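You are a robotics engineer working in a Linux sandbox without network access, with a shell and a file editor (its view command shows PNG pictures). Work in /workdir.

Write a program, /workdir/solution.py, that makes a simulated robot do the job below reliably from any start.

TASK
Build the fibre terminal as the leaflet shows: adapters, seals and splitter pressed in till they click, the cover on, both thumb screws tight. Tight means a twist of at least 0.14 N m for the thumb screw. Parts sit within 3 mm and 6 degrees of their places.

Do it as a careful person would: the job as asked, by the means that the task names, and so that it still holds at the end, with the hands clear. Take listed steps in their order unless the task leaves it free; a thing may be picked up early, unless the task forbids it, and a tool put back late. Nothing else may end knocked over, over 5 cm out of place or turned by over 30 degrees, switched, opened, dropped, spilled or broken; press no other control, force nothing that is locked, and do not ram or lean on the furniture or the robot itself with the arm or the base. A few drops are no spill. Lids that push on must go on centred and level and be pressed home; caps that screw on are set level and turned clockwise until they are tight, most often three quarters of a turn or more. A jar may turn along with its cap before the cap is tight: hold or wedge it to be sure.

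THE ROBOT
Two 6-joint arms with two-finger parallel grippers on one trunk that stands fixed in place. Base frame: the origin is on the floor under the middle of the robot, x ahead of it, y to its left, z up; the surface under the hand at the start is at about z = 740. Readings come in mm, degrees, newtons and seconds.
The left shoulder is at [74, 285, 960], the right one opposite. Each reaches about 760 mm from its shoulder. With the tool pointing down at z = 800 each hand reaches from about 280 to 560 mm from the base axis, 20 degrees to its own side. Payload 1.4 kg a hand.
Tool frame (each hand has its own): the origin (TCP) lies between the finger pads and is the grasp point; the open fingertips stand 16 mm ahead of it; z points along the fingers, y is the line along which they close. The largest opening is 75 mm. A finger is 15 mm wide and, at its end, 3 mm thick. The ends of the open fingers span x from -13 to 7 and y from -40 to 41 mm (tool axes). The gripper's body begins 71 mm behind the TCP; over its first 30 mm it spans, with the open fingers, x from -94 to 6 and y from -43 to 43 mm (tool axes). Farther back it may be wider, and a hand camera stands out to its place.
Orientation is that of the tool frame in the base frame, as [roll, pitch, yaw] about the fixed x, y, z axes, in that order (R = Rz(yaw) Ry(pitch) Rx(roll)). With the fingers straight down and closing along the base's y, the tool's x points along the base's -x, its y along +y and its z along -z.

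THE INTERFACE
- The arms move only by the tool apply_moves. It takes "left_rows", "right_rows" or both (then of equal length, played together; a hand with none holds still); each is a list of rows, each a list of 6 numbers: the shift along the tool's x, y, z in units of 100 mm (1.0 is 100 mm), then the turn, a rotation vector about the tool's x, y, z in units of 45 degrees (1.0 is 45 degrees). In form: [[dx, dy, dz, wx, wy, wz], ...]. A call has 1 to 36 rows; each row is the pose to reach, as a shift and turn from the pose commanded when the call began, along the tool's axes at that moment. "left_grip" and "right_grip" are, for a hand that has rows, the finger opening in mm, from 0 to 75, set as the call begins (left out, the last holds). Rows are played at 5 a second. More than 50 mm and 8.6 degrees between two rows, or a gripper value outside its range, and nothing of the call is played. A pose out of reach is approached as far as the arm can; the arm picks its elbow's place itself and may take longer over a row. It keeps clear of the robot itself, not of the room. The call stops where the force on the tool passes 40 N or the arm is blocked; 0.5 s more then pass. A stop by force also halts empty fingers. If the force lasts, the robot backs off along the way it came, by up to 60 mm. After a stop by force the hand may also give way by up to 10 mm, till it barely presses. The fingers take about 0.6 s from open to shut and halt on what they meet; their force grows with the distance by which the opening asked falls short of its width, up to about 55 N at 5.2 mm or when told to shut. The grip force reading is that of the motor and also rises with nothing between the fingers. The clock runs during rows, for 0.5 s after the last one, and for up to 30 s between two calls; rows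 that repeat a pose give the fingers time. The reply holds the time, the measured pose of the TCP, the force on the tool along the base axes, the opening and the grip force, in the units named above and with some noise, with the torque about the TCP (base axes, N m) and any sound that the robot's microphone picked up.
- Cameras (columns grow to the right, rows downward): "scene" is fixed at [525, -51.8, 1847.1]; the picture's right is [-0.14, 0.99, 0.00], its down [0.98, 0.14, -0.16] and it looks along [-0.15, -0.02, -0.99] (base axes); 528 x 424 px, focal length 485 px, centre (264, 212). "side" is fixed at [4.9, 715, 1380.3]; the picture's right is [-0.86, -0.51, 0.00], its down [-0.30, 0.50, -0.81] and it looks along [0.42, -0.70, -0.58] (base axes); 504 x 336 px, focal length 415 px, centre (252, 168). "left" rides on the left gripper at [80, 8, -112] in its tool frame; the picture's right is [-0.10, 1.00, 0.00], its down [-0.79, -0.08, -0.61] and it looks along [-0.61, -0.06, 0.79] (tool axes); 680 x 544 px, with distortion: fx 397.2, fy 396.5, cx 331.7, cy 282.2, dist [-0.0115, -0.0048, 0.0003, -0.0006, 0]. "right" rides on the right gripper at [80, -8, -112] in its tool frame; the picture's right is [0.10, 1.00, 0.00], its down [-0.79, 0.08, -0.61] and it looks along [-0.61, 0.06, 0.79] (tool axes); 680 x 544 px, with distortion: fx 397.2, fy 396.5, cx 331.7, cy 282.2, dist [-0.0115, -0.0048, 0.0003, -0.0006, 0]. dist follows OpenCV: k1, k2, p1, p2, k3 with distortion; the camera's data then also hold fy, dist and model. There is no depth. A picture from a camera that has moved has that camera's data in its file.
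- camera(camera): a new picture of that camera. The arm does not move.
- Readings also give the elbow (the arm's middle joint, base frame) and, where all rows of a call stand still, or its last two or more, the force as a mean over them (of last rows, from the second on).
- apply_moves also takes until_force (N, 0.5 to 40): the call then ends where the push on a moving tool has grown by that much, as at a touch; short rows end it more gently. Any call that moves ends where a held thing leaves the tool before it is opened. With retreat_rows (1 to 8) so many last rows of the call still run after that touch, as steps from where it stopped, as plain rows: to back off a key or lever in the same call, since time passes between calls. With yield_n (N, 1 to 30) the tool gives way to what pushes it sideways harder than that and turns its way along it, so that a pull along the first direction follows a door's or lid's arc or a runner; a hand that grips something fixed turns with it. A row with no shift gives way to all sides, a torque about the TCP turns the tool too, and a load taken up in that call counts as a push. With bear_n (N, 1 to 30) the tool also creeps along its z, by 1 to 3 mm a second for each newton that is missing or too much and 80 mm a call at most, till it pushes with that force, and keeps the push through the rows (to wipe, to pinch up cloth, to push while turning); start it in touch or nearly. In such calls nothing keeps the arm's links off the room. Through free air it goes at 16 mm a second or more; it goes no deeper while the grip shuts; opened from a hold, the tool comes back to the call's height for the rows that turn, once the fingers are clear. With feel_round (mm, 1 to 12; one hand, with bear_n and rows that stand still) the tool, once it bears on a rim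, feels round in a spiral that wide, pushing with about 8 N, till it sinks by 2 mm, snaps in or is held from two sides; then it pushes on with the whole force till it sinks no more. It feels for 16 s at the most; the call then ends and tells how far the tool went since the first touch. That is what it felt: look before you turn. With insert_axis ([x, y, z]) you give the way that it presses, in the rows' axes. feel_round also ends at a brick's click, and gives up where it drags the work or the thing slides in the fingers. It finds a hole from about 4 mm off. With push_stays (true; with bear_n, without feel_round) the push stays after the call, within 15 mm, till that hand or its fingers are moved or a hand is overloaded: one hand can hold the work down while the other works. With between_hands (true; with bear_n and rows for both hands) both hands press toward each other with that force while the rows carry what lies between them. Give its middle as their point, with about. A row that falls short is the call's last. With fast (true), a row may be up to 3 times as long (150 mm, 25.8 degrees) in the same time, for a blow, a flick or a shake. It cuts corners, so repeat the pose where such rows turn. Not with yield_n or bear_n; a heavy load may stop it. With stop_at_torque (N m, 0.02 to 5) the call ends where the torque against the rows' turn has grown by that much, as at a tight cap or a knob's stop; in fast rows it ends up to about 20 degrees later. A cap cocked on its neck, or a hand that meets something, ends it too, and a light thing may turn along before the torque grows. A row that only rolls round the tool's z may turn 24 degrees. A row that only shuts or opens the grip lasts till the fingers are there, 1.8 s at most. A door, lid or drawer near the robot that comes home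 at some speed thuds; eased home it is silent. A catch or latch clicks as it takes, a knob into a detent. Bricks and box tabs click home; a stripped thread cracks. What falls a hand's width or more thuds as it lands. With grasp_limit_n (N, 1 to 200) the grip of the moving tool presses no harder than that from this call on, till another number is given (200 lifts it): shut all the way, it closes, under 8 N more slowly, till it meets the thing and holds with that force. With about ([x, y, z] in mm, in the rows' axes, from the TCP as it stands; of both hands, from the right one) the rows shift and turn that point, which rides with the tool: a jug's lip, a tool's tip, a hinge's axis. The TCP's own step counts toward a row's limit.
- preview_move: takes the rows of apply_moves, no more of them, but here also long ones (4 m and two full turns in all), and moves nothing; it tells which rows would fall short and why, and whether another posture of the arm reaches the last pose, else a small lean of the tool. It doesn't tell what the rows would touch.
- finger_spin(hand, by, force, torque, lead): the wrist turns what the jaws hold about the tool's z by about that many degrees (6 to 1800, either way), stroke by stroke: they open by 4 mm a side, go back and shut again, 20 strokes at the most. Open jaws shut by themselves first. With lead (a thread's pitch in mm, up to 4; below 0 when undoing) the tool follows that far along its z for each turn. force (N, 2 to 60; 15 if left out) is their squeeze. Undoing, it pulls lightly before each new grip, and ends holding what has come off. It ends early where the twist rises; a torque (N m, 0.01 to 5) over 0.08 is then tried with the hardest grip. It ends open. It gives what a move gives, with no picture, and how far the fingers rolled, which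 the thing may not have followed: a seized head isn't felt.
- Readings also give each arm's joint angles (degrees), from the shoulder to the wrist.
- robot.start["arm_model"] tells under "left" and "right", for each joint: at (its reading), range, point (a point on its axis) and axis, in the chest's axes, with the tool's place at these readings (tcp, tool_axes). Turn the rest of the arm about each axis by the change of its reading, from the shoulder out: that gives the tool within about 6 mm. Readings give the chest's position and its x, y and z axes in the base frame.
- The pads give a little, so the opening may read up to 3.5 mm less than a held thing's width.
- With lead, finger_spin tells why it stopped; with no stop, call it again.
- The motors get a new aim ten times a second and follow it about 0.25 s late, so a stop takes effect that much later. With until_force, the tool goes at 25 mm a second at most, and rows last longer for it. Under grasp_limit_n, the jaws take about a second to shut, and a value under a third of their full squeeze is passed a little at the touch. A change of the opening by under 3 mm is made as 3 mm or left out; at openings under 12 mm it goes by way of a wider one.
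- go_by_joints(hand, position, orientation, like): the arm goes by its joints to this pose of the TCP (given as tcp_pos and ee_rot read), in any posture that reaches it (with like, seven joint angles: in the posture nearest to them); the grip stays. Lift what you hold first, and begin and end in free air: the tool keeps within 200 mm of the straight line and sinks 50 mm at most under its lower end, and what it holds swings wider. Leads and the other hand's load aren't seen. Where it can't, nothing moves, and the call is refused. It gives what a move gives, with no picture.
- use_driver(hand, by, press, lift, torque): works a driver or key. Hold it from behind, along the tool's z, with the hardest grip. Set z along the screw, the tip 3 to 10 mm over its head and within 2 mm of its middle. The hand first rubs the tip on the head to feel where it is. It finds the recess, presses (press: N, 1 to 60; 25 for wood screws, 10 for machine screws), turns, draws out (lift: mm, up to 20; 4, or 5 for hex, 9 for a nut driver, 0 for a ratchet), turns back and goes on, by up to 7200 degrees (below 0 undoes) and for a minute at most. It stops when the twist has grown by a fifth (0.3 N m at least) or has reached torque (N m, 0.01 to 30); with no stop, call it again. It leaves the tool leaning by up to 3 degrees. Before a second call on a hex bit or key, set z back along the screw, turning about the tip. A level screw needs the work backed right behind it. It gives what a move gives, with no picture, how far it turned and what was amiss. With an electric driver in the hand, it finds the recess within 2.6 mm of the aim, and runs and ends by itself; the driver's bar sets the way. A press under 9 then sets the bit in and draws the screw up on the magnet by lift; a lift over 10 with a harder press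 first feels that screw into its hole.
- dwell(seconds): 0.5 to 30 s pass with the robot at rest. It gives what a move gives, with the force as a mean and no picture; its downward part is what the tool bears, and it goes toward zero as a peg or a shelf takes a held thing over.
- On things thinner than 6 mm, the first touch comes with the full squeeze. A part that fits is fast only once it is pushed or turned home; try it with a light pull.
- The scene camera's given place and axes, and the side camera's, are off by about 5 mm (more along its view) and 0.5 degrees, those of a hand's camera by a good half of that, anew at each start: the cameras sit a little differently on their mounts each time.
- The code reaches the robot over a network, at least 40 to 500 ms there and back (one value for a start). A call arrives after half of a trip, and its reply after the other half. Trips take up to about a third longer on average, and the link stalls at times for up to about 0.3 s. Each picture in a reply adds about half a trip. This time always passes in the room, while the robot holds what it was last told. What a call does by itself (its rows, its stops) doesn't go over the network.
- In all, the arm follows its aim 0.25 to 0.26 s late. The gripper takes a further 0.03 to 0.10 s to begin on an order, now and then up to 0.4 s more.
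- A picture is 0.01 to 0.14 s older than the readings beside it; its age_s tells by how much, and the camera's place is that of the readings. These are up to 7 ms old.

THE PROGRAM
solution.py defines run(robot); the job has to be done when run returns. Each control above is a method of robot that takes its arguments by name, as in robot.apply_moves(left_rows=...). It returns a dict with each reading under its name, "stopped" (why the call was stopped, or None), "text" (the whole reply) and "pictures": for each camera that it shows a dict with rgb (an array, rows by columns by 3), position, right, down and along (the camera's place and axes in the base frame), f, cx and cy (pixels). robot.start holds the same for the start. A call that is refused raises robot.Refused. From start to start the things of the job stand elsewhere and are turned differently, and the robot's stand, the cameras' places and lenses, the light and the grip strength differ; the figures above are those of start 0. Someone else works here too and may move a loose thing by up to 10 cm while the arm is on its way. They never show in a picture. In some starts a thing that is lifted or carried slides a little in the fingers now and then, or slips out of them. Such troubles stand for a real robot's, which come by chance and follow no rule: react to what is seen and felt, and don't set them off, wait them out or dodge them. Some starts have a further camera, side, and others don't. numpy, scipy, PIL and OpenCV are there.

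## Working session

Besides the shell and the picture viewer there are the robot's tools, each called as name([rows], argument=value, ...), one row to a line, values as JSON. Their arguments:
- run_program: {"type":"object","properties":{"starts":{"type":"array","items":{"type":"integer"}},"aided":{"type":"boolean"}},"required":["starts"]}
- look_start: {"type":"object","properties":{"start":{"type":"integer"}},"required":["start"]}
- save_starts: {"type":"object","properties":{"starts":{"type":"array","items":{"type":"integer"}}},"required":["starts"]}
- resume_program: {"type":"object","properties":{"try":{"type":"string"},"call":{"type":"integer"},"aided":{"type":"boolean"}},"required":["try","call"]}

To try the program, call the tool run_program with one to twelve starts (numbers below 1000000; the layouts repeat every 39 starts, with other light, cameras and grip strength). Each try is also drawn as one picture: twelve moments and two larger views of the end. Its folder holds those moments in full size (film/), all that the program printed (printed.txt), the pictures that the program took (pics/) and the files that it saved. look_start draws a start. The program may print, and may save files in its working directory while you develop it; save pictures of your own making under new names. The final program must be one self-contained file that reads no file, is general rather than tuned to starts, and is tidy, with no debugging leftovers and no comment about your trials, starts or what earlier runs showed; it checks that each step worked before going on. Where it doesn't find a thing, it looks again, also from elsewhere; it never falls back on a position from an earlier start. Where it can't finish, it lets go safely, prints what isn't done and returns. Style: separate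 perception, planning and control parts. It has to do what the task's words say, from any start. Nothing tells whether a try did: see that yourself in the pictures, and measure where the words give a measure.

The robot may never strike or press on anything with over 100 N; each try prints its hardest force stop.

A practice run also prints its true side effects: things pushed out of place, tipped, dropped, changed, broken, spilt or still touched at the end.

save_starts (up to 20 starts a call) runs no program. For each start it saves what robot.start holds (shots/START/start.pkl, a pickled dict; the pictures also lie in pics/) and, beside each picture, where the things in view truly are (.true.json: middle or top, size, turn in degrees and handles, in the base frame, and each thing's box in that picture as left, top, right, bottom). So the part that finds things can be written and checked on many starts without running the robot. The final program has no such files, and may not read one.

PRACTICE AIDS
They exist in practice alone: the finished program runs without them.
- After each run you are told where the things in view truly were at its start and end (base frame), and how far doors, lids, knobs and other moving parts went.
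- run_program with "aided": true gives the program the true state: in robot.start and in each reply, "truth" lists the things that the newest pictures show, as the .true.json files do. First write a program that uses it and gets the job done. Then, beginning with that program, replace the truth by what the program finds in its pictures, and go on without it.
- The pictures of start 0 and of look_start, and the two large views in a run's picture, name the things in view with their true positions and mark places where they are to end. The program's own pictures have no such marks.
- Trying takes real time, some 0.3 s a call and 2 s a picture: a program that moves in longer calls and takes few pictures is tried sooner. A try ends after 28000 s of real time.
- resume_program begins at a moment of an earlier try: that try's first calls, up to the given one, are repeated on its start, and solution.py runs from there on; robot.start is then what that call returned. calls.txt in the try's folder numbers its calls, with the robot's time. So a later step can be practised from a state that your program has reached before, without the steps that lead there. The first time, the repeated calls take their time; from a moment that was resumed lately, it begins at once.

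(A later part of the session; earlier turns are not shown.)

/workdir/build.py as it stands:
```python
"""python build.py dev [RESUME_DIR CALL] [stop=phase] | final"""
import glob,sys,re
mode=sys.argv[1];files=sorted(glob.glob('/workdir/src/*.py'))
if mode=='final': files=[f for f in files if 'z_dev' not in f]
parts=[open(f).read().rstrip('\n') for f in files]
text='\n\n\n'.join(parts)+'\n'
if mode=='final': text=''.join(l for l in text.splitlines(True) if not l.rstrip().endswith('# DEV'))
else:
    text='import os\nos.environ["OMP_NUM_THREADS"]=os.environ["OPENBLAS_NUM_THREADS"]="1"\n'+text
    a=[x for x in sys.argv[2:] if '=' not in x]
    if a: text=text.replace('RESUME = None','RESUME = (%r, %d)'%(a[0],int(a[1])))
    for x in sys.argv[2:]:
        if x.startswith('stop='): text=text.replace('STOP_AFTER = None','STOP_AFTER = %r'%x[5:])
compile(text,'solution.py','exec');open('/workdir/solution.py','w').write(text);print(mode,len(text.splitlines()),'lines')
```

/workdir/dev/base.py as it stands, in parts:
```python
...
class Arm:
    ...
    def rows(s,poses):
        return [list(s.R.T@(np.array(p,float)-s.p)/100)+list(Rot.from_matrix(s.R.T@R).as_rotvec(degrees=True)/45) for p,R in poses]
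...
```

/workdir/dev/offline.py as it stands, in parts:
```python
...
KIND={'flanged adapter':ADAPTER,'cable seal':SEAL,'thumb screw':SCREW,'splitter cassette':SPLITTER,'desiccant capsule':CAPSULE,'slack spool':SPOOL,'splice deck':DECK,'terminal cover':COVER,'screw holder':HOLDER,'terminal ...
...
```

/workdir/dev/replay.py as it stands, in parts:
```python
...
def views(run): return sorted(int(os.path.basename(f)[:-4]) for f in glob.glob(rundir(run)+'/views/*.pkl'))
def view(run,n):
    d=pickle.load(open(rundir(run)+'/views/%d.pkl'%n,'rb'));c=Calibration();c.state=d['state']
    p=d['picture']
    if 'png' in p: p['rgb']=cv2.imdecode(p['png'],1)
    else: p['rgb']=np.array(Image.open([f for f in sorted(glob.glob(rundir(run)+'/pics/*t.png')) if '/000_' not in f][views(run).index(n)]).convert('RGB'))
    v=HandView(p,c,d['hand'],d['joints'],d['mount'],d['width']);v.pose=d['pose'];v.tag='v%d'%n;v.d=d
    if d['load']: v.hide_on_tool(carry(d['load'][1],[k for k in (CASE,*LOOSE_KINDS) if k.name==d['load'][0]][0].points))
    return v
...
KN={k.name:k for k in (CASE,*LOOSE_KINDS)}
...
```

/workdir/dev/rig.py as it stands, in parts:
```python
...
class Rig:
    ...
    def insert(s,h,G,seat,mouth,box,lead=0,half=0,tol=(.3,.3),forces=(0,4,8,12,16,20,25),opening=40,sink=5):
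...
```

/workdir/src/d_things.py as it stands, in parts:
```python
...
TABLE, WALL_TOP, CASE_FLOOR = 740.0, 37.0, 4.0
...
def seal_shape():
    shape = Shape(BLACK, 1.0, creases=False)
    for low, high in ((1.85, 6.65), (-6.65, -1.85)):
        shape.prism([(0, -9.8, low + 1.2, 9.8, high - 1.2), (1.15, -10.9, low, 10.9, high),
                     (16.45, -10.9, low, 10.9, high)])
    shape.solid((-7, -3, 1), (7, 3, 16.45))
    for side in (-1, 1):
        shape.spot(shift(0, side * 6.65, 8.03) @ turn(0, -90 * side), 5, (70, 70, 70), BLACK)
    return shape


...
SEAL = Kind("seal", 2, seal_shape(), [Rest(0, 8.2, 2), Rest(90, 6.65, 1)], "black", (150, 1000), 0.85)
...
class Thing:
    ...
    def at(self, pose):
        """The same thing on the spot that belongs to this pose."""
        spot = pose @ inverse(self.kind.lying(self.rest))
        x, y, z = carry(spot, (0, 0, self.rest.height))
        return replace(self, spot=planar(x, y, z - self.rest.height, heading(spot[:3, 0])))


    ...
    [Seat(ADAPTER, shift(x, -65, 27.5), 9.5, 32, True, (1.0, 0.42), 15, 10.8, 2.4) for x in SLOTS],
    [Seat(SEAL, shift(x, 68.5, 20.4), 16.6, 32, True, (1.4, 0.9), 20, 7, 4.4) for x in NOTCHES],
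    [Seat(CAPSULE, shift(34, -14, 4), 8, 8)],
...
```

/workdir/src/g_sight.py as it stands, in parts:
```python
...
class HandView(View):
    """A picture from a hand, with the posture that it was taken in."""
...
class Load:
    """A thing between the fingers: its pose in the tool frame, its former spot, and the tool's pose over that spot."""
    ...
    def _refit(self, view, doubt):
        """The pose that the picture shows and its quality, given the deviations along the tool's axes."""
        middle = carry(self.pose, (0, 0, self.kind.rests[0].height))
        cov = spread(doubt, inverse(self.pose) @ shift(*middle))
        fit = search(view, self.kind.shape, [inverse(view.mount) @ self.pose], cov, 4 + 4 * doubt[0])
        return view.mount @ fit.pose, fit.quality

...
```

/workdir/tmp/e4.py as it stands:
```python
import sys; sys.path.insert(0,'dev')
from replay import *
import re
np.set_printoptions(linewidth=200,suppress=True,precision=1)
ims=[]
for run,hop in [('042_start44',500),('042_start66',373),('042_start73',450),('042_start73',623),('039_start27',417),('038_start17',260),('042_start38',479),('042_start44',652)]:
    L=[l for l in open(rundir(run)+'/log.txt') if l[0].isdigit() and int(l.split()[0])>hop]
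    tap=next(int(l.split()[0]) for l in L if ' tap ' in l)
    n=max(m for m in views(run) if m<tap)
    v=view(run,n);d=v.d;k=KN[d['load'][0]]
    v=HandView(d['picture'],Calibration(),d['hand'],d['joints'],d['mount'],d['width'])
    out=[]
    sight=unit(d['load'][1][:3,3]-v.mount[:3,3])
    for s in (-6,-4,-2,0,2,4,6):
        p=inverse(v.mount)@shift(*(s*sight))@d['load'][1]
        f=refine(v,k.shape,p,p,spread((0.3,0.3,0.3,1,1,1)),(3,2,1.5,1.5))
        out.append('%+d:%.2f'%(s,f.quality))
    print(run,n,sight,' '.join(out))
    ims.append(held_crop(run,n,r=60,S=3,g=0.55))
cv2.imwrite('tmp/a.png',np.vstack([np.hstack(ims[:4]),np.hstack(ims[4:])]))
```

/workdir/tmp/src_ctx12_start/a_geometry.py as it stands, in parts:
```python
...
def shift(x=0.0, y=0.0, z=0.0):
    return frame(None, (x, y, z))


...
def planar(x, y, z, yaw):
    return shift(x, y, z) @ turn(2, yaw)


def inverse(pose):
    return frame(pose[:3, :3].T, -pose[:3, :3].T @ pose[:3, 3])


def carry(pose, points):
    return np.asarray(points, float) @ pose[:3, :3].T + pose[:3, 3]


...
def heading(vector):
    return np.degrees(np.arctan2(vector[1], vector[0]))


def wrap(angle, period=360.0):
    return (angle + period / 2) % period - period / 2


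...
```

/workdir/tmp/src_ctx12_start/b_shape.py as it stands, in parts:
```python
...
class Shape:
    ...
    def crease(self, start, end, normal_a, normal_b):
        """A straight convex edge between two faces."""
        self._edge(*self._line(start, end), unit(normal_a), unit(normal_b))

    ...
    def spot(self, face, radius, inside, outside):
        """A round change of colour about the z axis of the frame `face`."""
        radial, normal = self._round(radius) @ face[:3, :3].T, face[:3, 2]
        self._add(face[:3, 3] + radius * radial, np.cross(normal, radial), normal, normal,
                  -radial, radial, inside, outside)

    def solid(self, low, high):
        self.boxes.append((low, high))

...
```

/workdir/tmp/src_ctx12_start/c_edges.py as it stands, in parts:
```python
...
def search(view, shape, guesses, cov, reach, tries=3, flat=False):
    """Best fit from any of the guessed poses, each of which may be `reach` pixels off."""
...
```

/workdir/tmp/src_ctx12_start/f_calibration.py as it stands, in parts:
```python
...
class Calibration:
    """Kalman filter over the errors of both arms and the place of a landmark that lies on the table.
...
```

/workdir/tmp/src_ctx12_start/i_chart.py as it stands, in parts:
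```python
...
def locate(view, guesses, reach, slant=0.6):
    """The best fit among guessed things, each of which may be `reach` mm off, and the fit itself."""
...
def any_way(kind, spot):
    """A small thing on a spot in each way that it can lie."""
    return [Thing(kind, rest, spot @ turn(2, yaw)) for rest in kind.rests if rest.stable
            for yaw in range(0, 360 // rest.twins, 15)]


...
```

View /workdir/tmp/a.png

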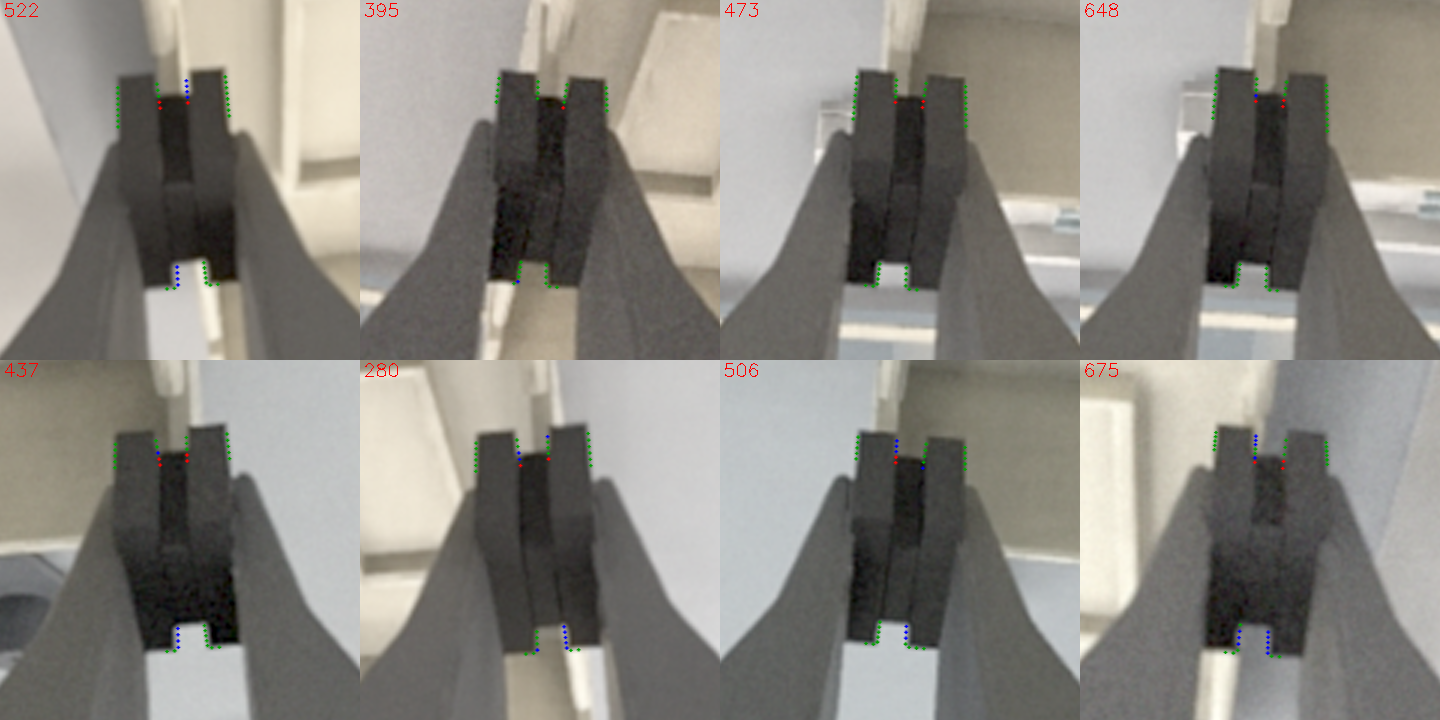

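```bash
cd /workdir; cat src/b_shape.py; cat dev/viz.py
```

```text
# =============================================================================
# Shapes: edges to look for, and the solids that hide them
# =============================================================================

TABLE_COLOUR = (145, 148, 156)


class Shape:
    """Edge samples of a thing in its own frame.

    by_hue: only changes of hue count. creases: edges between two faces in view count.
    hollow: edges that are seen against the thing's own inside count.
    """

    def __init__(self, colour, spacing, by_hue=False, creases=True, hollow=False):
        self.colour, self.spacing = colour, spacing
        self.by_hue, self.creases, self.hollow = by_hue, creases, hollow
        self.runs, self.boxes, self.rods, self.outlines = [], [], [], []
        self.table = None

    def _run(self, points, *columns):
        columns = (*columns, (self.by_hue, self.creases, self.hollow))
        return np.stack([points, *(np.broadcast_to(np.asarray(c, float), points.shape) for c in columns)])

    def _add(self, points, *columns):
        self.runs.append(self._run(points, *columns))

    def _edge(self, points, tangents, normal_a, normal_b):
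        cos = np.sum(normal_a * normal_b, -1, keepdims=True)
        self._add(points, tangents, normal_a, normal_b, unit(cos * normal_a - normal_b),
                  unit(cos * normal_b - normal_a), self.colour, self.colour)

    def _line(self, start, end):
        start, end = np.array(start, float), np.array(end, float)
        count = max(1, round(np.linalg.norm(end - start) / self.spacing))
        return start + np.outer((np.arange(count) + 0.5) / count, end - start), unit(end - start)

    def _round(self, radius):
        count = 4 * max(3, round(radius * 1.6 / self.spacing))
        angles = (np.arange(count) + 0.5) * 2 * np.pi / count
        return np.c_[np.cos(angles), np.sin(angles), np.zeros(count)]

    def crease(self, start, end, normal_a, normal_b):
        """A straight convex edge between two faces."""
        self._edge(*self._line(start, end), unit(normal_a), unit(normal_b))

    def rim(self, corners, height, outward=1):
        """The edges of a top face along an anticlockwise path; outward is -1 round an opening."""
        for a, b in zip(corners, corners[1:]):
            self.crease((*a, height), (*b, height), Z, outward * unit([b[1] - a[1], a[0] - b[0], 0]))

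    def border(self, face, corners, inside, outside):
        """A change of colour along an anticlockwise path in the x-y plane of the frame `face`."""
        for a, b in zip(corners, corners[1:]):
            (points, tangent), normal = self._line(*carry(face, [(*a, 0), (*b, 0)])), face[:3, 2]
            inward = np.cross(normal, tangent)
            self._add(points, tangent, normal, normal, inward, -inward, inside, outside)

    def circle(self, x, y, height, radius, outward=1):
        """The round edge of a top face; outward is -1 round an opening."""
        radial = self._round(radius)
        self._edge(np.array([x, y, height]) + radius * radial, np.cross(Z, radial), Z, outward * radial)

    def spot(self, face, radius, inside, outside):
        """A round change of colour about the z axis of the frame `face`."""
        radial, normal = self._round(radius) @ face[:3, :3].T, face[:3, 2]
        self._add(face[:3, 3] + radius * radial, np.cross(normal, radial), normal, normal,
                  -radial, radial, inside, outside)

    def solid(self, low, high):
        self.boxes.append((low, high))

    def rod(self, x, y, bottom, top, radius):
        self.rods.append((x, y, bottom, top, radius))

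    def prism(self, layers):
        """A convex solid with its edges, from upright rectangles (z, x0, y0, x1, y1), lowest first."""
        rings = [np.array([(*corner, z) for corner in rectangle(*box)], float) for z, *box in layers]
        sides = [unit(np.cross(low[1:] - low[:-1], high[:-1] - low[:-1])) for low, high in zip(rings, rings[1:])]
        faces = [np.tile(-Z, (4, 1)), *sides, np.tile(Z, (4, 1))]
        for level, k in itertools.product(range(len(rings)), range(4)):
            self.crease(rings[level][k], rings[level][k + 1], faces[level + 1][k], faces[level][k])
            if level:
                self.crease(rings[level - 1][k], rings[level][k], faces[level][k], faces[level][k - 1])
        self.solid(np.min(rings, (0, 1)), np.max(rings, (0, 1)))

    def block(self, low, high):
        self.prism([(z, *low[:2], *high[:2]) for z in (low[2], high[2])])

    def lathe(self, profile, x=0.0, y=0.0):
        """A convex round solid with its edges, from (radius, z) pairs, lowest first."""
        slopes = [(0, -1), *((b[1] - a[1], a[0] - b[0]) for a, b in zip(profile, profile[1:])), (0, 1)]
        for (radius, z), below, above in zip(profile, slopes, slopes[1:]):
            radial = self._round(radius)
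            normals = [unit(out * radial + up * Z) for out, up in (above, below)]
            self._edge(np.array([x, y, z]) + radius * radial, np.cross(Z, radial), *normals)
        for (radius, bottom), (next_radius, top) in zip(profile, profile[1:]):
            self.rod(x, y, bottom, top, min(radius, next_radius))
            if radius == next_radius:
                self.outlines.append((x, y, bottom, top, radius))

    def take_up(self, other, origin, edges=True):
        """Add another shape's solids at this origin, and its edges if they are to count."""
        x, y, z = origin
        self.boxes += [np.add(box, origin) for box in other.boxes]
        self.rods += [np.add(rod, (x, y, z, z, 0)) for rod in other.rods]
        for run in other.runs if edges else ():
            self.runs.append(np.stack([run[0] + origin, *run[1:-1], np.maximum(run[-1], Z)]))

    @cached_property
    def hulls(self):
        """The corners of each solid."""
        ring = turns(12)[:, :3, 0]
        drums = [np.concatenate([[x, y, z] + radius * ring for z in (bottom, top)])
                 for x, y, bottom, top, radius in self.rods]
        return [corners(*box) for box in self.boxes] + drums

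    def samples(self, eye):
        """Points, tangents, both faces' normals, both inward directions, both colours and the style."""
        if self.table is None:
            self.table = np.concatenate(self.runs, 1)
        parts = [self.table]
        for x, y, bottom, top, radius in self.outlines:
            away = np.array([eye[0] - x, eye[1] - y, 0])
            cos = min(radius / max(np.linalg.norm(away), 1e-6), 1.0)
            for side in (-1, 1):
                radial = cos * unit(away) + side * np.sqrt(1 - cos ** 2) * np.cross(Z, unit(away))
                points = self._line((x, y, bottom), (x, y, top))[0] + radius * radial
                parts.append(self._run(points, Z, unit(away), -unit(away), -radial, -radial, self.colour, self.colour))
        return np.concatenate(parts, 1)

    def blocks(self, points, rays, skin=0.25):
        """Which rays from these points run into the shape's own solids."""
        rays = np.where(np.abs(rays) < 1e-6, 1e-6, rays)
        hit = np.zeros(len(points), bool)
        if self.boxes:
            boxes = np.array(self.boxes, float)
            a = (boxes[:, 0] + skin - points[:, None]) / rays[:, None]
            b = (boxes[:, 1] - skin - points[:, None]) / rays[:, None]
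            hit |= np.any(np.maximum(np.minimum(a, b).max(2), 1.0) < np.maximum(a, b).min(2), 1)
        for x, y, bottom, top, radius in self.rods:
            offset, flat = points[:, :2] - [x, y], np.sum(rays[:, :2] ** 2, 1)
            nearest = -np.sum(offset * rays[:, :2], 1) / flat
            inside = nearest ** 2 - (np.sum(offset ** 2, 1) - (radius - skin) ** 2) / flat
            half = np.sqrt(np.maximum(inside, 0))
            a, b = (bottom + skin - points[:, 2]) / rays[:, 2], (top - skin - points[:, 2]) / rays[:, 2]
            enter = np.maximum(np.maximum(nearest - half, np.minimum(a, b)), 1.0)
            hit |= enter < np.minimum(nearest + half, np.maximum(a, b))
        return hit


def rectangle(x0, y0, x1, y1):
    return [(x0, y0), (x1, y0), (x1, y1), (x0, y1), (x0, y0)]
from tools_common import *
def overlay(ns,view,items,scale=2,box=None,g=1.0,mask=None):
    im=gamma(view.rgb[:,:,::-1].clip(0,255),g)
    im=cv2.resize(im,None,fx=scale,fy=scale,interpolation=cv2.INTER_CUBIC)
    for shape,pose in items:
        e=ns['visible_edges'](view,shape,pose)
        if not len(e.points): continue
        _,px,n=e.in_picture(view,pose)
        off,st=ns['match_edges'](view,px,n,e.contrast,1.5)
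        for p,o,s in zip(px,off,st):
            c=(0,160,0) if abs(o)<0.6 and s>0.3 else ((255,0,0) if abs(o)<1.5 and s>0.3 else (0,0,255))
            q=(p+0.5)*scale-0.5
            cv2.circle(im,(int(round(q[0]*8)),int(round(q[1]*8))),9,c,-1,cv2.LINE_AA,3)
    if box is not None: im=im[int(box[1]*scale):int(box[3]*scale),int(box[0]*scale):int(box[2]*scale)]
    return np.ascontiguousarray(im)
def ortho(ns,view,pose,z,x0,x1,y0,y1,s=6,grid=10):
    xs=np.arange(x0,x1,1/s);ys=np.arange(y1,y0,-1/s)
    P=np.stack([*np.meshgrid(xs,ys),np.full((len(ys),len(xs)),z)],-1)
    px=view.project(ns['carry'](pose,P)).astype(np.float32)
    im=cv2.remap(view.rgb,px,None,cv2.INTER_CUBIC).clip(0,255).astype(np.uint8)[:,:,::-1].copy()
    for x in range(int(np.ceil(x0/grid))*grid,int(x1),grid):
        for y in range(int(np.ceil(y0/grid))*grid,int(y1),grid):
            cv2.drawMarker(im,(int(round((x-x0)*s)),int(round((y1-y)*s))),(0,0,255),cv2.MARKER_CROSS,5,1)
        cv2.putText(im,str(x),(int((x-x0)*s)-10,12),0,0.35,(255,0,0))
    for y in range(int(np.ceil(y0/grid))*grid,int(y1),grid): cv2.putText(im,str(y),(2,int((y1-y)*s)+4),0,0.35,(255,0,0))
    return im
```

```bash
cd /workdir; python - <<'E'
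def sub(f,a,b):
    s=open('src/'+f).read(); assert s.count(a)==1,(f,a,s.count(a)); open('src/'+f,'w').write(s.replace(a,b))
sub('b_shape.py','''        self.solid(np.min(rings, (0, 1)), np.max(rings, (0, 1)))
''','''        for low, high in zip(rings, rings[1:]):
            self.solid((*np.maximum(low[0], high[0])[:2], low[0, 2]), (*np.minimum(low[2], high[2])[:2], high[0, 2]))
''')
sub('d_things.py','''    shape.solid((-7, -3, 1), (7, 3, 16.45))
    for side in (-1, 1):
''','''    shape.solid((-7, -3, 1), (7, 3, 16.45))
    for side in (-1, 1):
        shape.crease((side * 7, -1.5, 1), (side * 7, 1.5, 1), side * X, -Z)
        shape.crease((side * 7, -1.5, 16.45), (side * 7, 1.5, 16.45), side * X, Z)
''')
E
sed -i 's/ims.append(held_crop(run,n,r=60,S=3,g=0.55))/ims.append(held_crop(run,n,r=45,S=4,g=0.55))/' tmp/e4.py; python tmp/e4.py; python tmp/s9.py seal 038 039
```

```text
042_start44 522 [-0.5 -0.   0.9] -6:0.73 -4:0.78 -2:0.79 +0:0.74 +2:0.72 +4:0.70 +6:0.42
042_start66 395 [-0.5  0.1  0.8] -6:0.84 -4:0.91 -2:0.94 +0:0.90 +2:0.84 +4:0.84 +6:0.77
042_start73 473 [-0.5  0.1  0.9] -6:0.76 -4:0.87 -2:0.88 +0:0.87 +2:0.83 +4:0.79 +6:0.77
042_start73 648 [-0.5  0.1  0.9] -6:0.80 -4:0.87 -2:0.89 +0:0.85 +2:0.82 +4:0.79 +6:0.74
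039_start27 437 [-0.5 -0.1  0.9] -6:0.78 -4:0.84 -2:0.85 +0:0.80 +2:0.76 +4:0.76 +6:0.43
038_start17 280 [-0.5 -0.1  0.9] -6:0.76 -4:0.82 -2:0.85 +0:0.81 +2:0.77 +4:0.74 +6:0.46
042_start38 506 [-0.5  0.   0.9] -6:0.79 -4:0.86 -2:0.88 +0:0.84 +2:0.75 +4:0.74 +6:0.74
042_start44 675 [-0.5  0.   0.8] -6:0.73 -4:0.81 -2:0.81 +0:0.76 +2:0.75 +4:0.58 +6:0.56
038_start13 tilt 0.0 taps 1 err [-2.5  0.1 -0.9] sight [ 0.8  0.1 -0.6]
038_start13 tilt 12.0 taps 1 err [-3.1 -1.2  0.2] sight [ 0.9  0.1 -0.5]
038_start15 tilt 0.0 taps 4 err [-0.8 -0.  -0.2] sight [ 0.8  0.1 -0.6]
038_start15 tilt 0.0 taps 1 err [-1.   0.3 -0.2] sight [ 0.8  0.  -0.6]
038_start16 tilt 0.0 taps 1 err [-0.9 -0.7 -0.9] sight [ 0.8  0.1 -0.7]
038_start16 tilt 12.0 taps 1 err [-1.1  1.5 -0.4] sight [ 0.9  0.1 -0.5]
038_start17 tilt 12.0 taps 6 err [-4.7  0.3  0.7] sight [ 0.9 -0.  -0.5]
038_start17 tilt -24.0 taps 5 err [-0.1 -0.1 -1.2] sight [ 0.5  0.1 -0.9]
038_start20 tilt 0.0 taps 1 err [-0.9 -0.2  0.3] sight [ 0.8  0.  -0.6]
038_start20 tilt 0.0 taps 1 err [-1.7 -0.1  0.1] sight [ 0.8  0.1 -0.6]
038_start21 tilt 0.0 taps 1 err [-1.4 -0.3 -0.2] sight [ 0.8  0.  -0.6]
038_start21 tilt 0.0 taps 2 err [-2.   0.5 -0.8] sight [ 0.8  0.1 -0.6]
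039_start22 tilt 12.0 taps 1 err [-0.7  0.2 -0.7] sight [ 0.9 -0.  -0.5]
039_start22 tilt 24.0 taps 2 err [-1.3  0.  -0.4] sight [ 0.9  0.  -0.3]
039_start23 tilt 0.0 taps 1 err [-0.7  1.1 -0.5] sight [ 0.8  0.  -0.6]
039_start23 tilt 0.0 taps 1 err [ 1.4  0.7 -1.4] sight [ 0.8  0.  -0.6]
039_start24 tilt 0.0 taps 4 err [-2.8 -0.4  0.7] sight [ 0.8 -0.  -0.6]
039_start24 tilt 12.0 taps 1 err [-4.7 -2.  -0.2] sight [ 0.9  0.  -0.5]
039_start26 tilt 0.0 taps 1 err [-1.   0.8 -0. ] sight [ 0.8 -0.  -0.6]
039_start26 tilt 12.0 taps 3 err [-3.3  0.3  0.9] sight [ 0.9 -0.  -0.5]
039_start27 tilt 0.0 taps 1 err [-2.4 -0.7  1. ] sight [ 0.8 -0.1 -0.6]
039_start27 tilt 12.0 taps 6 err [-4.1  0.2  0.3] sight [ 0.9 -0.1 -0.4]
039_start28 tilt 0.0 taps 1 err [-2.5 -0.7 -1. ] sight [ 0.8  0.  -0.6]
039_start28 tilt 12.0 taps 1 err [-1.6 -0.4 -1.1] sight [ 0.9  0.1 -0.5]
```

View /workdir/tmp/a.png

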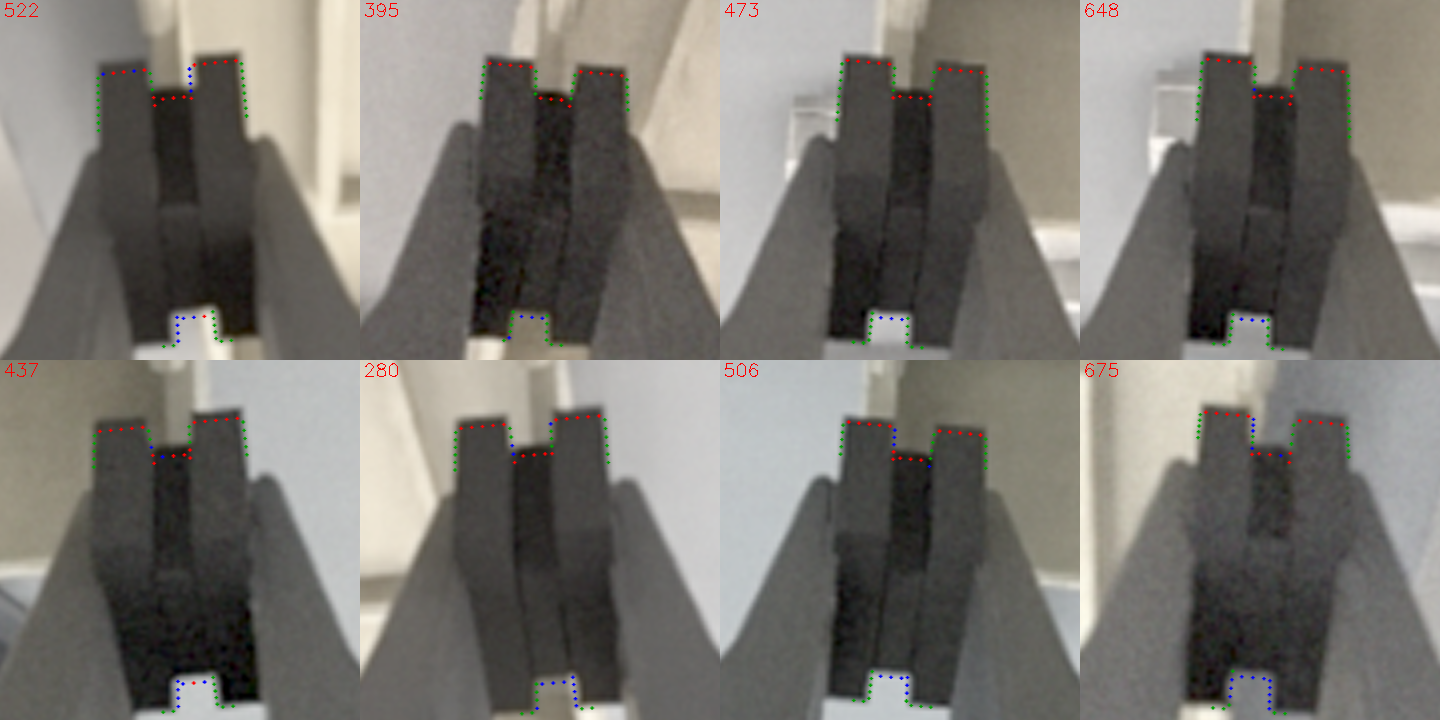

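```bash
cd /workdir; cat > tmp/e5.py <<'E'
import sys,re; sys.path.insert(0,'/workdir/dev')
from replay import *
np.set_printoptions(linewidth=200,suppress=True,precision=1)
MID={'screw':15,'seal':8.22,'adapter':4.65,'spool':9,'capsule':9,'splitter':7.75,'deck':6,'cover':17.5}
kind=sys.argv[1];k=KN[kind];ALL=[]
for d0 in sorted(sum((glob.glob('/workdir/runs/%s*'%p) for p in sys.argv[2:]),[])):
    L=open(d0+'/log.txt').read().splitlines();cur=None;rows=[];run=d0.split('/')[-1]
    for l in L:
        if ' HOP ' in l:
            cur=l.split()[2] if 'None' not in l else None
            if cur==kind: rows.append([re.search(r'tilt=(\S+)',l).group(1),[],None])
        if cur!=kind: continue
        if re.match(r'\d+ held ',l) and rows[-1][2] is None: rows[-1][1].append(int(l.split()[0]))
        if ' tap ' in l and rows[-1][2] is None: rows[-1][2]=rows[-1][1][-1]
    for tilt,ns,n in rows:
        if n is None: continue
        def V(n):
            d=view(run,n).d;return d,HandView(d['picture'],Calibration(),d['hand'],d['joints'],d['mount'],d['width'])
        d,v=V(n);ts=d['truth'];d1,v1=V(ns[0]);v1.pose=d1['pose'];v.pose=d['pose']
        if not ts: continue
        tool=d['pose']@inverse(d['mount'])
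        cs=[t for t in ts if t['name']=='terminal case'];c=[t for t in ts if KIND.get(t['name']) is k]
        if not cs or not c: continue
        C=planar(*cs[0]['centre'][:2],TABLE,cs[0]['yaw']);out=[]
        Ld=Load(k,None,d1['load'][1],None,None)
        first=Ld._refit(v1,(1.5,0.4,0.5,0.5,2,0.5));wide=Ld._refit(v1,(2.5,0.5,2,0.7,5,0.7))
        Ld.pose=d['load'][1];late=Ld._refit(v,(2.5,0.5,2,0.7,5,0.7))
        for held in (d['load'][1],first[0],wide[0],late[0]):
            P=tool@held;mine=carry(inverse(d['case'])@P,(0,0,MID[kind]))
            t=min(c,key=lambda t:np.linalg.norm(t['centre']-P[:3,3]))
            e=carry(inverse(C),np.array(t['centre']))-mine
            s=np.sign((inverse(d['case'])@P)[0,0]);out.append(e*[s,s,1])
        ALL.append(out);print(run,n,tilt,*out,'%.2f %.2f %.2f'%(first[1],wide[1],late[1]))
print(np.mean(ALL,0),np.std(ALL,0),sep='\n')
E
python tmp/e5.py seal 038 039
```

```text
038_start13 260 0.0 [-2.5  0.1 -0.9] [-1.9  0.1 -1. ] [-2.2  0.1 -0.7] [-2.   0.1 -0.9] 0.93 0.94 0.93
038_start13 329 12.0 [-3.1 -1.2  0.2] [-2.3 -1.2  0.4] [-1.6 -1.1 -0.1] [-1.3 -1.1 -0.2] 0.90 0.92 0.92
038_start15 339 0.0 [-0.6 -0.1 -0.4] [ 0.1 -0.  -0.4] [ 0.  -0.  -0.3] [-0.1 -0.1 -0.2] 0.85 0.86 0.90
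038_start15 451 0.0 [-1.   0.3 -0.2] [-0.3  0.3 -0.3] [-0.6  0.3 -0. ] [-0.7  0.3  0. ] 0.89 0.87 0.88
038_start16 292 0.0 [-0.9 -0.7 -0.9] [-0.3 -0.7 -1.1] [-0.1 -0.6 -1.3] [-0.1 -0.7 -1.3] 0.95 0.96 0.96
038_start16 359 12.0 [-1.1  1.5 -0.4] [-0.4  1.6 -0.2] [-0.2  1.6 -0.4] [-0.1  1.6 -0.5] 0.91 0.92 0.87
038_start17 280 12.0 [-4.8 -0.6  0.9] [-3.8 -0.7  1.2] [-2.6 -0.7  0.4] [-2.5 -0.7  0.4] 0.85 0.88 0.88
038_start17 363 -24.0 [-1.2  0.5 -1.8] [-1.1  0.5 -1.9] [-1.3  0.5 -1.6] [-1.6  0.4 -1.1] 0.92 0.95 0.96
038_start20 305 0.0 [-0.9 -0.2  0.3] [-0.4 -0.1  0.2] [-0.5 -0.2  0.3] [-0.2 -0.2  0.1] 0.91 0.93 0.92
038_start20 359 0.0 [-1.7 -0.1  0.1] [-0.9  0.   0.1] [-0.4  0.  -0.3] [-0.5  0.  -0.2] 0.91 0.92 0.93
038_start21 261 0.0 [-1.4 -0.3 -0.2] [-0.9 -0.2 -0.2] [-1.4 -0.3  0.2] [-1.  -0.2 -0.1] 0.90 0.91 0.90
038_start21 331 0.0 [-2.6  0.6 -0.6] [-2.   0.6 -0.7] [-1.7  0.7 -0.9] [-2.1  0.6 -0.6] 0.91 0.92 0.91
039_start22 309 12.0 [-0.7  0.2 -0.7] [ 0.1  0.2 -0.6] [ 0.4  0.2 -0.8] [ 0.5  0.2 -0.9] 0.90 0.90 0.89
039_start22 365 24.0 [-1.5  0.8 -1.2] [-1.5  0.8 -1.2] [-2.6  0.7 -0.9] [-2.9  0.7 -0.7] 0.89 0.90 0.88
039_start23 369 0.0 [-0.7  1.1 -0.5] [-0.1  1.1 -0.6] [-0.4  1.1 -0.3] [-0.3  1.1 -0.4] 0.94 0.94 0.92
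039_start23 420 0.0 [ 1.4  0.7 -1.4] [ 1.8  0.7 -1.5] [ 1.1  0.7 -0.8] [ 1.1  0.6 -0.8] 0.94 0.95 0.93
039_start24 389 0.0 [-2.8 -1.1 -1.1] [-2.1 -1.1 -1.2] [-2.4 -1.1 -0.9] [-3.  -0.9 -0.3] 0.87 0.86 0.84
039_start24 489 12.0 [-4.7 -2.  -0.2] [-3.8 -2.   0.1] [-2.7 -1.9 -0.6] [-2.7 -1.8 -0.6] 0.87 0.91 0.88
039_start26 323 0.0 [-1.   0.8 -0. ] [-0.5  0.8  0.1] [-1.4  0.8  0.8] [-1.3  0.9  0.8] 0.85 0.86 0.87
039_start26 395 12.0 [-4.2  0.5  0.9] [-3.2  0.4  1.1] [-2.5  0.4  0.7] [-2.7  0.4  0.8] 0.84 0.88 0.89
039_start27 335 0.0 [-2.4 -0.7  1. ] [-1.6 -0.8  1.2] [-0.9 -0.8  0.5] [-0.4 -0.8  0.2] 0.86 0.89 0.88
039_start27 437 12.0 [-4.9 -0.5  0.4] [-4.  -0.5  0.9] [-2.7 -0.6  0.1] [-2.6 -0.6  0.1] 0.83 0.87 0.86
039_start28 352 0.0 [-2.5 -0.7 -1. ] [-1.8 -0.6 -1.1] [-1.9 -0.6 -1. ] [-1.7 -0.6 -1.1] 0.93 0.92 0.90
039_start28 414 12.0 [-1.6 -0.4 -1.1] [-1.  -0.3 -0.9] [ 0.9 -0.1 -1.9] [-0.9 -0.4 -1.1] 0.78 0.84 0.93
[[-2.  -0.1 -0.4]
 [-1.3 -0.  -0.3]
 [-1.2 -0.  -0.4]
 [-1.2 -0.  -0.4]]
[[1.5 0.8 0.7]
 [1.4 0.8 0.8]
 [1.1 0.8 0.7]
 [1.1 0.8 0.6]]
```

```bash
cd /workdir; sed -i 's/(1.4, 0.9), 20, 7, 4.4)/(1.4, 0.9), 20, 7, 4.8)/' src/d_things.py; sed -n '/^def any_way/,/^def spot_large/p' src/i_chart.py; cat dev/offline.py | head -60; cat > tmp/e6.py <<'E'
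import sys,re; sys.path.insert(0,'/workdir/dev')
from replay import *
np.set_printoptions(linewidth=200,suppress=True,precision=1)
E=[];bad=0;N=0;Q=[]
for d0 in sorted(sum((glob.glob('/workdir/runs/%s*'%p) for p in sys.argv[1:]),[])):
    run=d0.split('/')[-1];vs=views(run)
    for l in open(d0+'/log.txt'):
        m=re.match(r'(\d+) (examined|saw) seal (\d+) at=\[(.*?)\] yaw=(\S+)',l)
        if not m: continue
        n=int(m.group(1));at=np.array(m.group(4).split(),float)
        if n not in vs: continue
        v=view(run,n);ts=[t for t in v.d['truth'] or [] if KIND.get(t['name']) is SEAL]
        if not ts: continue
        t=min(ts,key=lambda t:np.linalg.norm(t['centre']-at))
        if np.linalg.norm(t['centre']-at)>15 or t['centre'][2]>750: continue
        new,_=locate(v,any_way(SEAL,shift(at[0],at[1],TABLE)),9)
        roll=90 if t['tilt']>45 else 0
        dy=wrap(heading(new.spot[:3,0])-t['yaw'],360 if roll else 180)
        dyo=wrap(float(m.group(5))-t['yaw'],360 if roll else 180)
        ok=new.rest.roll==roll and abs(dy)<15;oko=int(m.group(3))==roll and abs(dyo)<15
        E.append((m.group(2)=='saw',ok,oko,new.quality,abs(dy) if ok else np.nan,abs(dyo) if oko else np.nan))
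        if not ok: print(run,n,m.group(2),'true',roll,t['yaw'],'new',new.rest.roll,round(dy),'q%.2f'%new.quality,'old ok',oko)
E=np.array(E,float)
for k in (0,1): print(k,(E[:,0]==k).sum(),np.nanmean(E[E[:,0]==k],0).round(2).tolist())
E
python tmp/e6.py 038 039
```

```text
def any_way(kind, spot):
    """A small thing on a spot in each way that it can lie."""
    return [Thing(kind, rest, spot @ turn(2, yaw)) for rest in kind.rests if rest.stable
            for yaw in range(0, 360 // rest.twins, 15)]


def spot_large(view, chart, kind, taken=False, slant=0.6, level=0.0):
import sys,time; sys.path.insert(0,'/workdir/dev')
from load import load
def trace(*a,**k):
    if VERB: print(*a,*['%s=%s'%(n,np.round(v,2) if not isinstance(v,(str,type(None))) else v) for n,v in k.items()])
VERB=False
load(globals(),['a_','b_','c_','d_','e_','f_','g_','i_','j_','k_','l_','m_'])
from tools_common import *
np.set_printoptions(linewidth=200,suppress=True,precision=2)
KIND={'flanged adapter':ADAPTER,'cable seal':SEAL,'thumb screw':SCREW,'splitter cassette':SPLITTER,'desiccant capsule':CAPSULE,'slack spool':SPOOL,'splice deck':DECK,'terminal cover':COVER,'screw holder':HOLDER,'terminal case':CASE}
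def world_of(s,rng=None):
    w=World(Calibration());ts=[t for t in truth(s) if t['name'] in KIND]
    v=View(start(s)['pictures']['scene'])
    for t in ts:
        k=KIND[t['name']];x,y,z=t['centre']
        if k is CASE: w.calibration.place_landmark(planar(x,y,TABLE,t['yaw']),(1,1,1));continue
        rest=k.rests[1] if t['tilt'] else k.rests[0]
        w.loose.append(Thing(k,rest,planar(x,y,TABLE+(3.5 if z==754 else 0),t['yaw']+(180*rng.integers(2) if rng and k is SEAL else 0))))
        if k is SCREW: w.loose[-1].spot=w.loose[-1].spot@shift(0,-1)
        w.trodden|=footprint(w.loose[-1].points)
    w.trodden|=footprint(w.case.points)
    w.chart_table([v])
    # what the arms hide at the start is seen later
    P=Chart(v).paints;w.table|=largest(grown(grown(P['table']|grown(P['black'],40)&(GRID[...,0]>400),-4),4));w.table|=(GRID[...,0]<600)&(GRID[...,0]>400)&(GRID[...,1]>-480)
    return w
def draw(w,terr=None,S=1):
    terr=terr or Terrain(w);h=terr.height-TABLE
    im=np.full((*CHART_SIZE,3),120,np.uint8);im[w.table]=(200,200,200);im[terr.ground]=(220,255,220)
    m=h>0;im[m]=np.stack([255-np.clip(h*4,0,255),np.zeros_like(h),np.clip(h*4,0,255)],-1)[m]
    return np.ascontiguousarray(im[::-1,::-1])
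039_start23 40 saw true 90 -93.0 new 90 -91 q0.32 old ok True
039_start27 35 saw true 90 66.0 new 90 -180 q0.92 old ok True
039_start27 358 examined true 90 165.0 new 90 -86 q0.60 old ok False
039_start27 366 examined true 90 165.0 new 90 -87 q0.51 old ok False
039_start28 39 saw true 90 71.0 new 90 -179 q0.95 old ok False
0 162 [0.0, 0.99, 0.98, 0.92, 0.29, 0.3]
1 48 [1.0, 0.94, 0.96, 0.96, 0.4, 0.41]
```

```bash
cd /workdir; python build.py dev; cp -r src tmp/src_ctx12a
```

```text
dev 2940 lines
```

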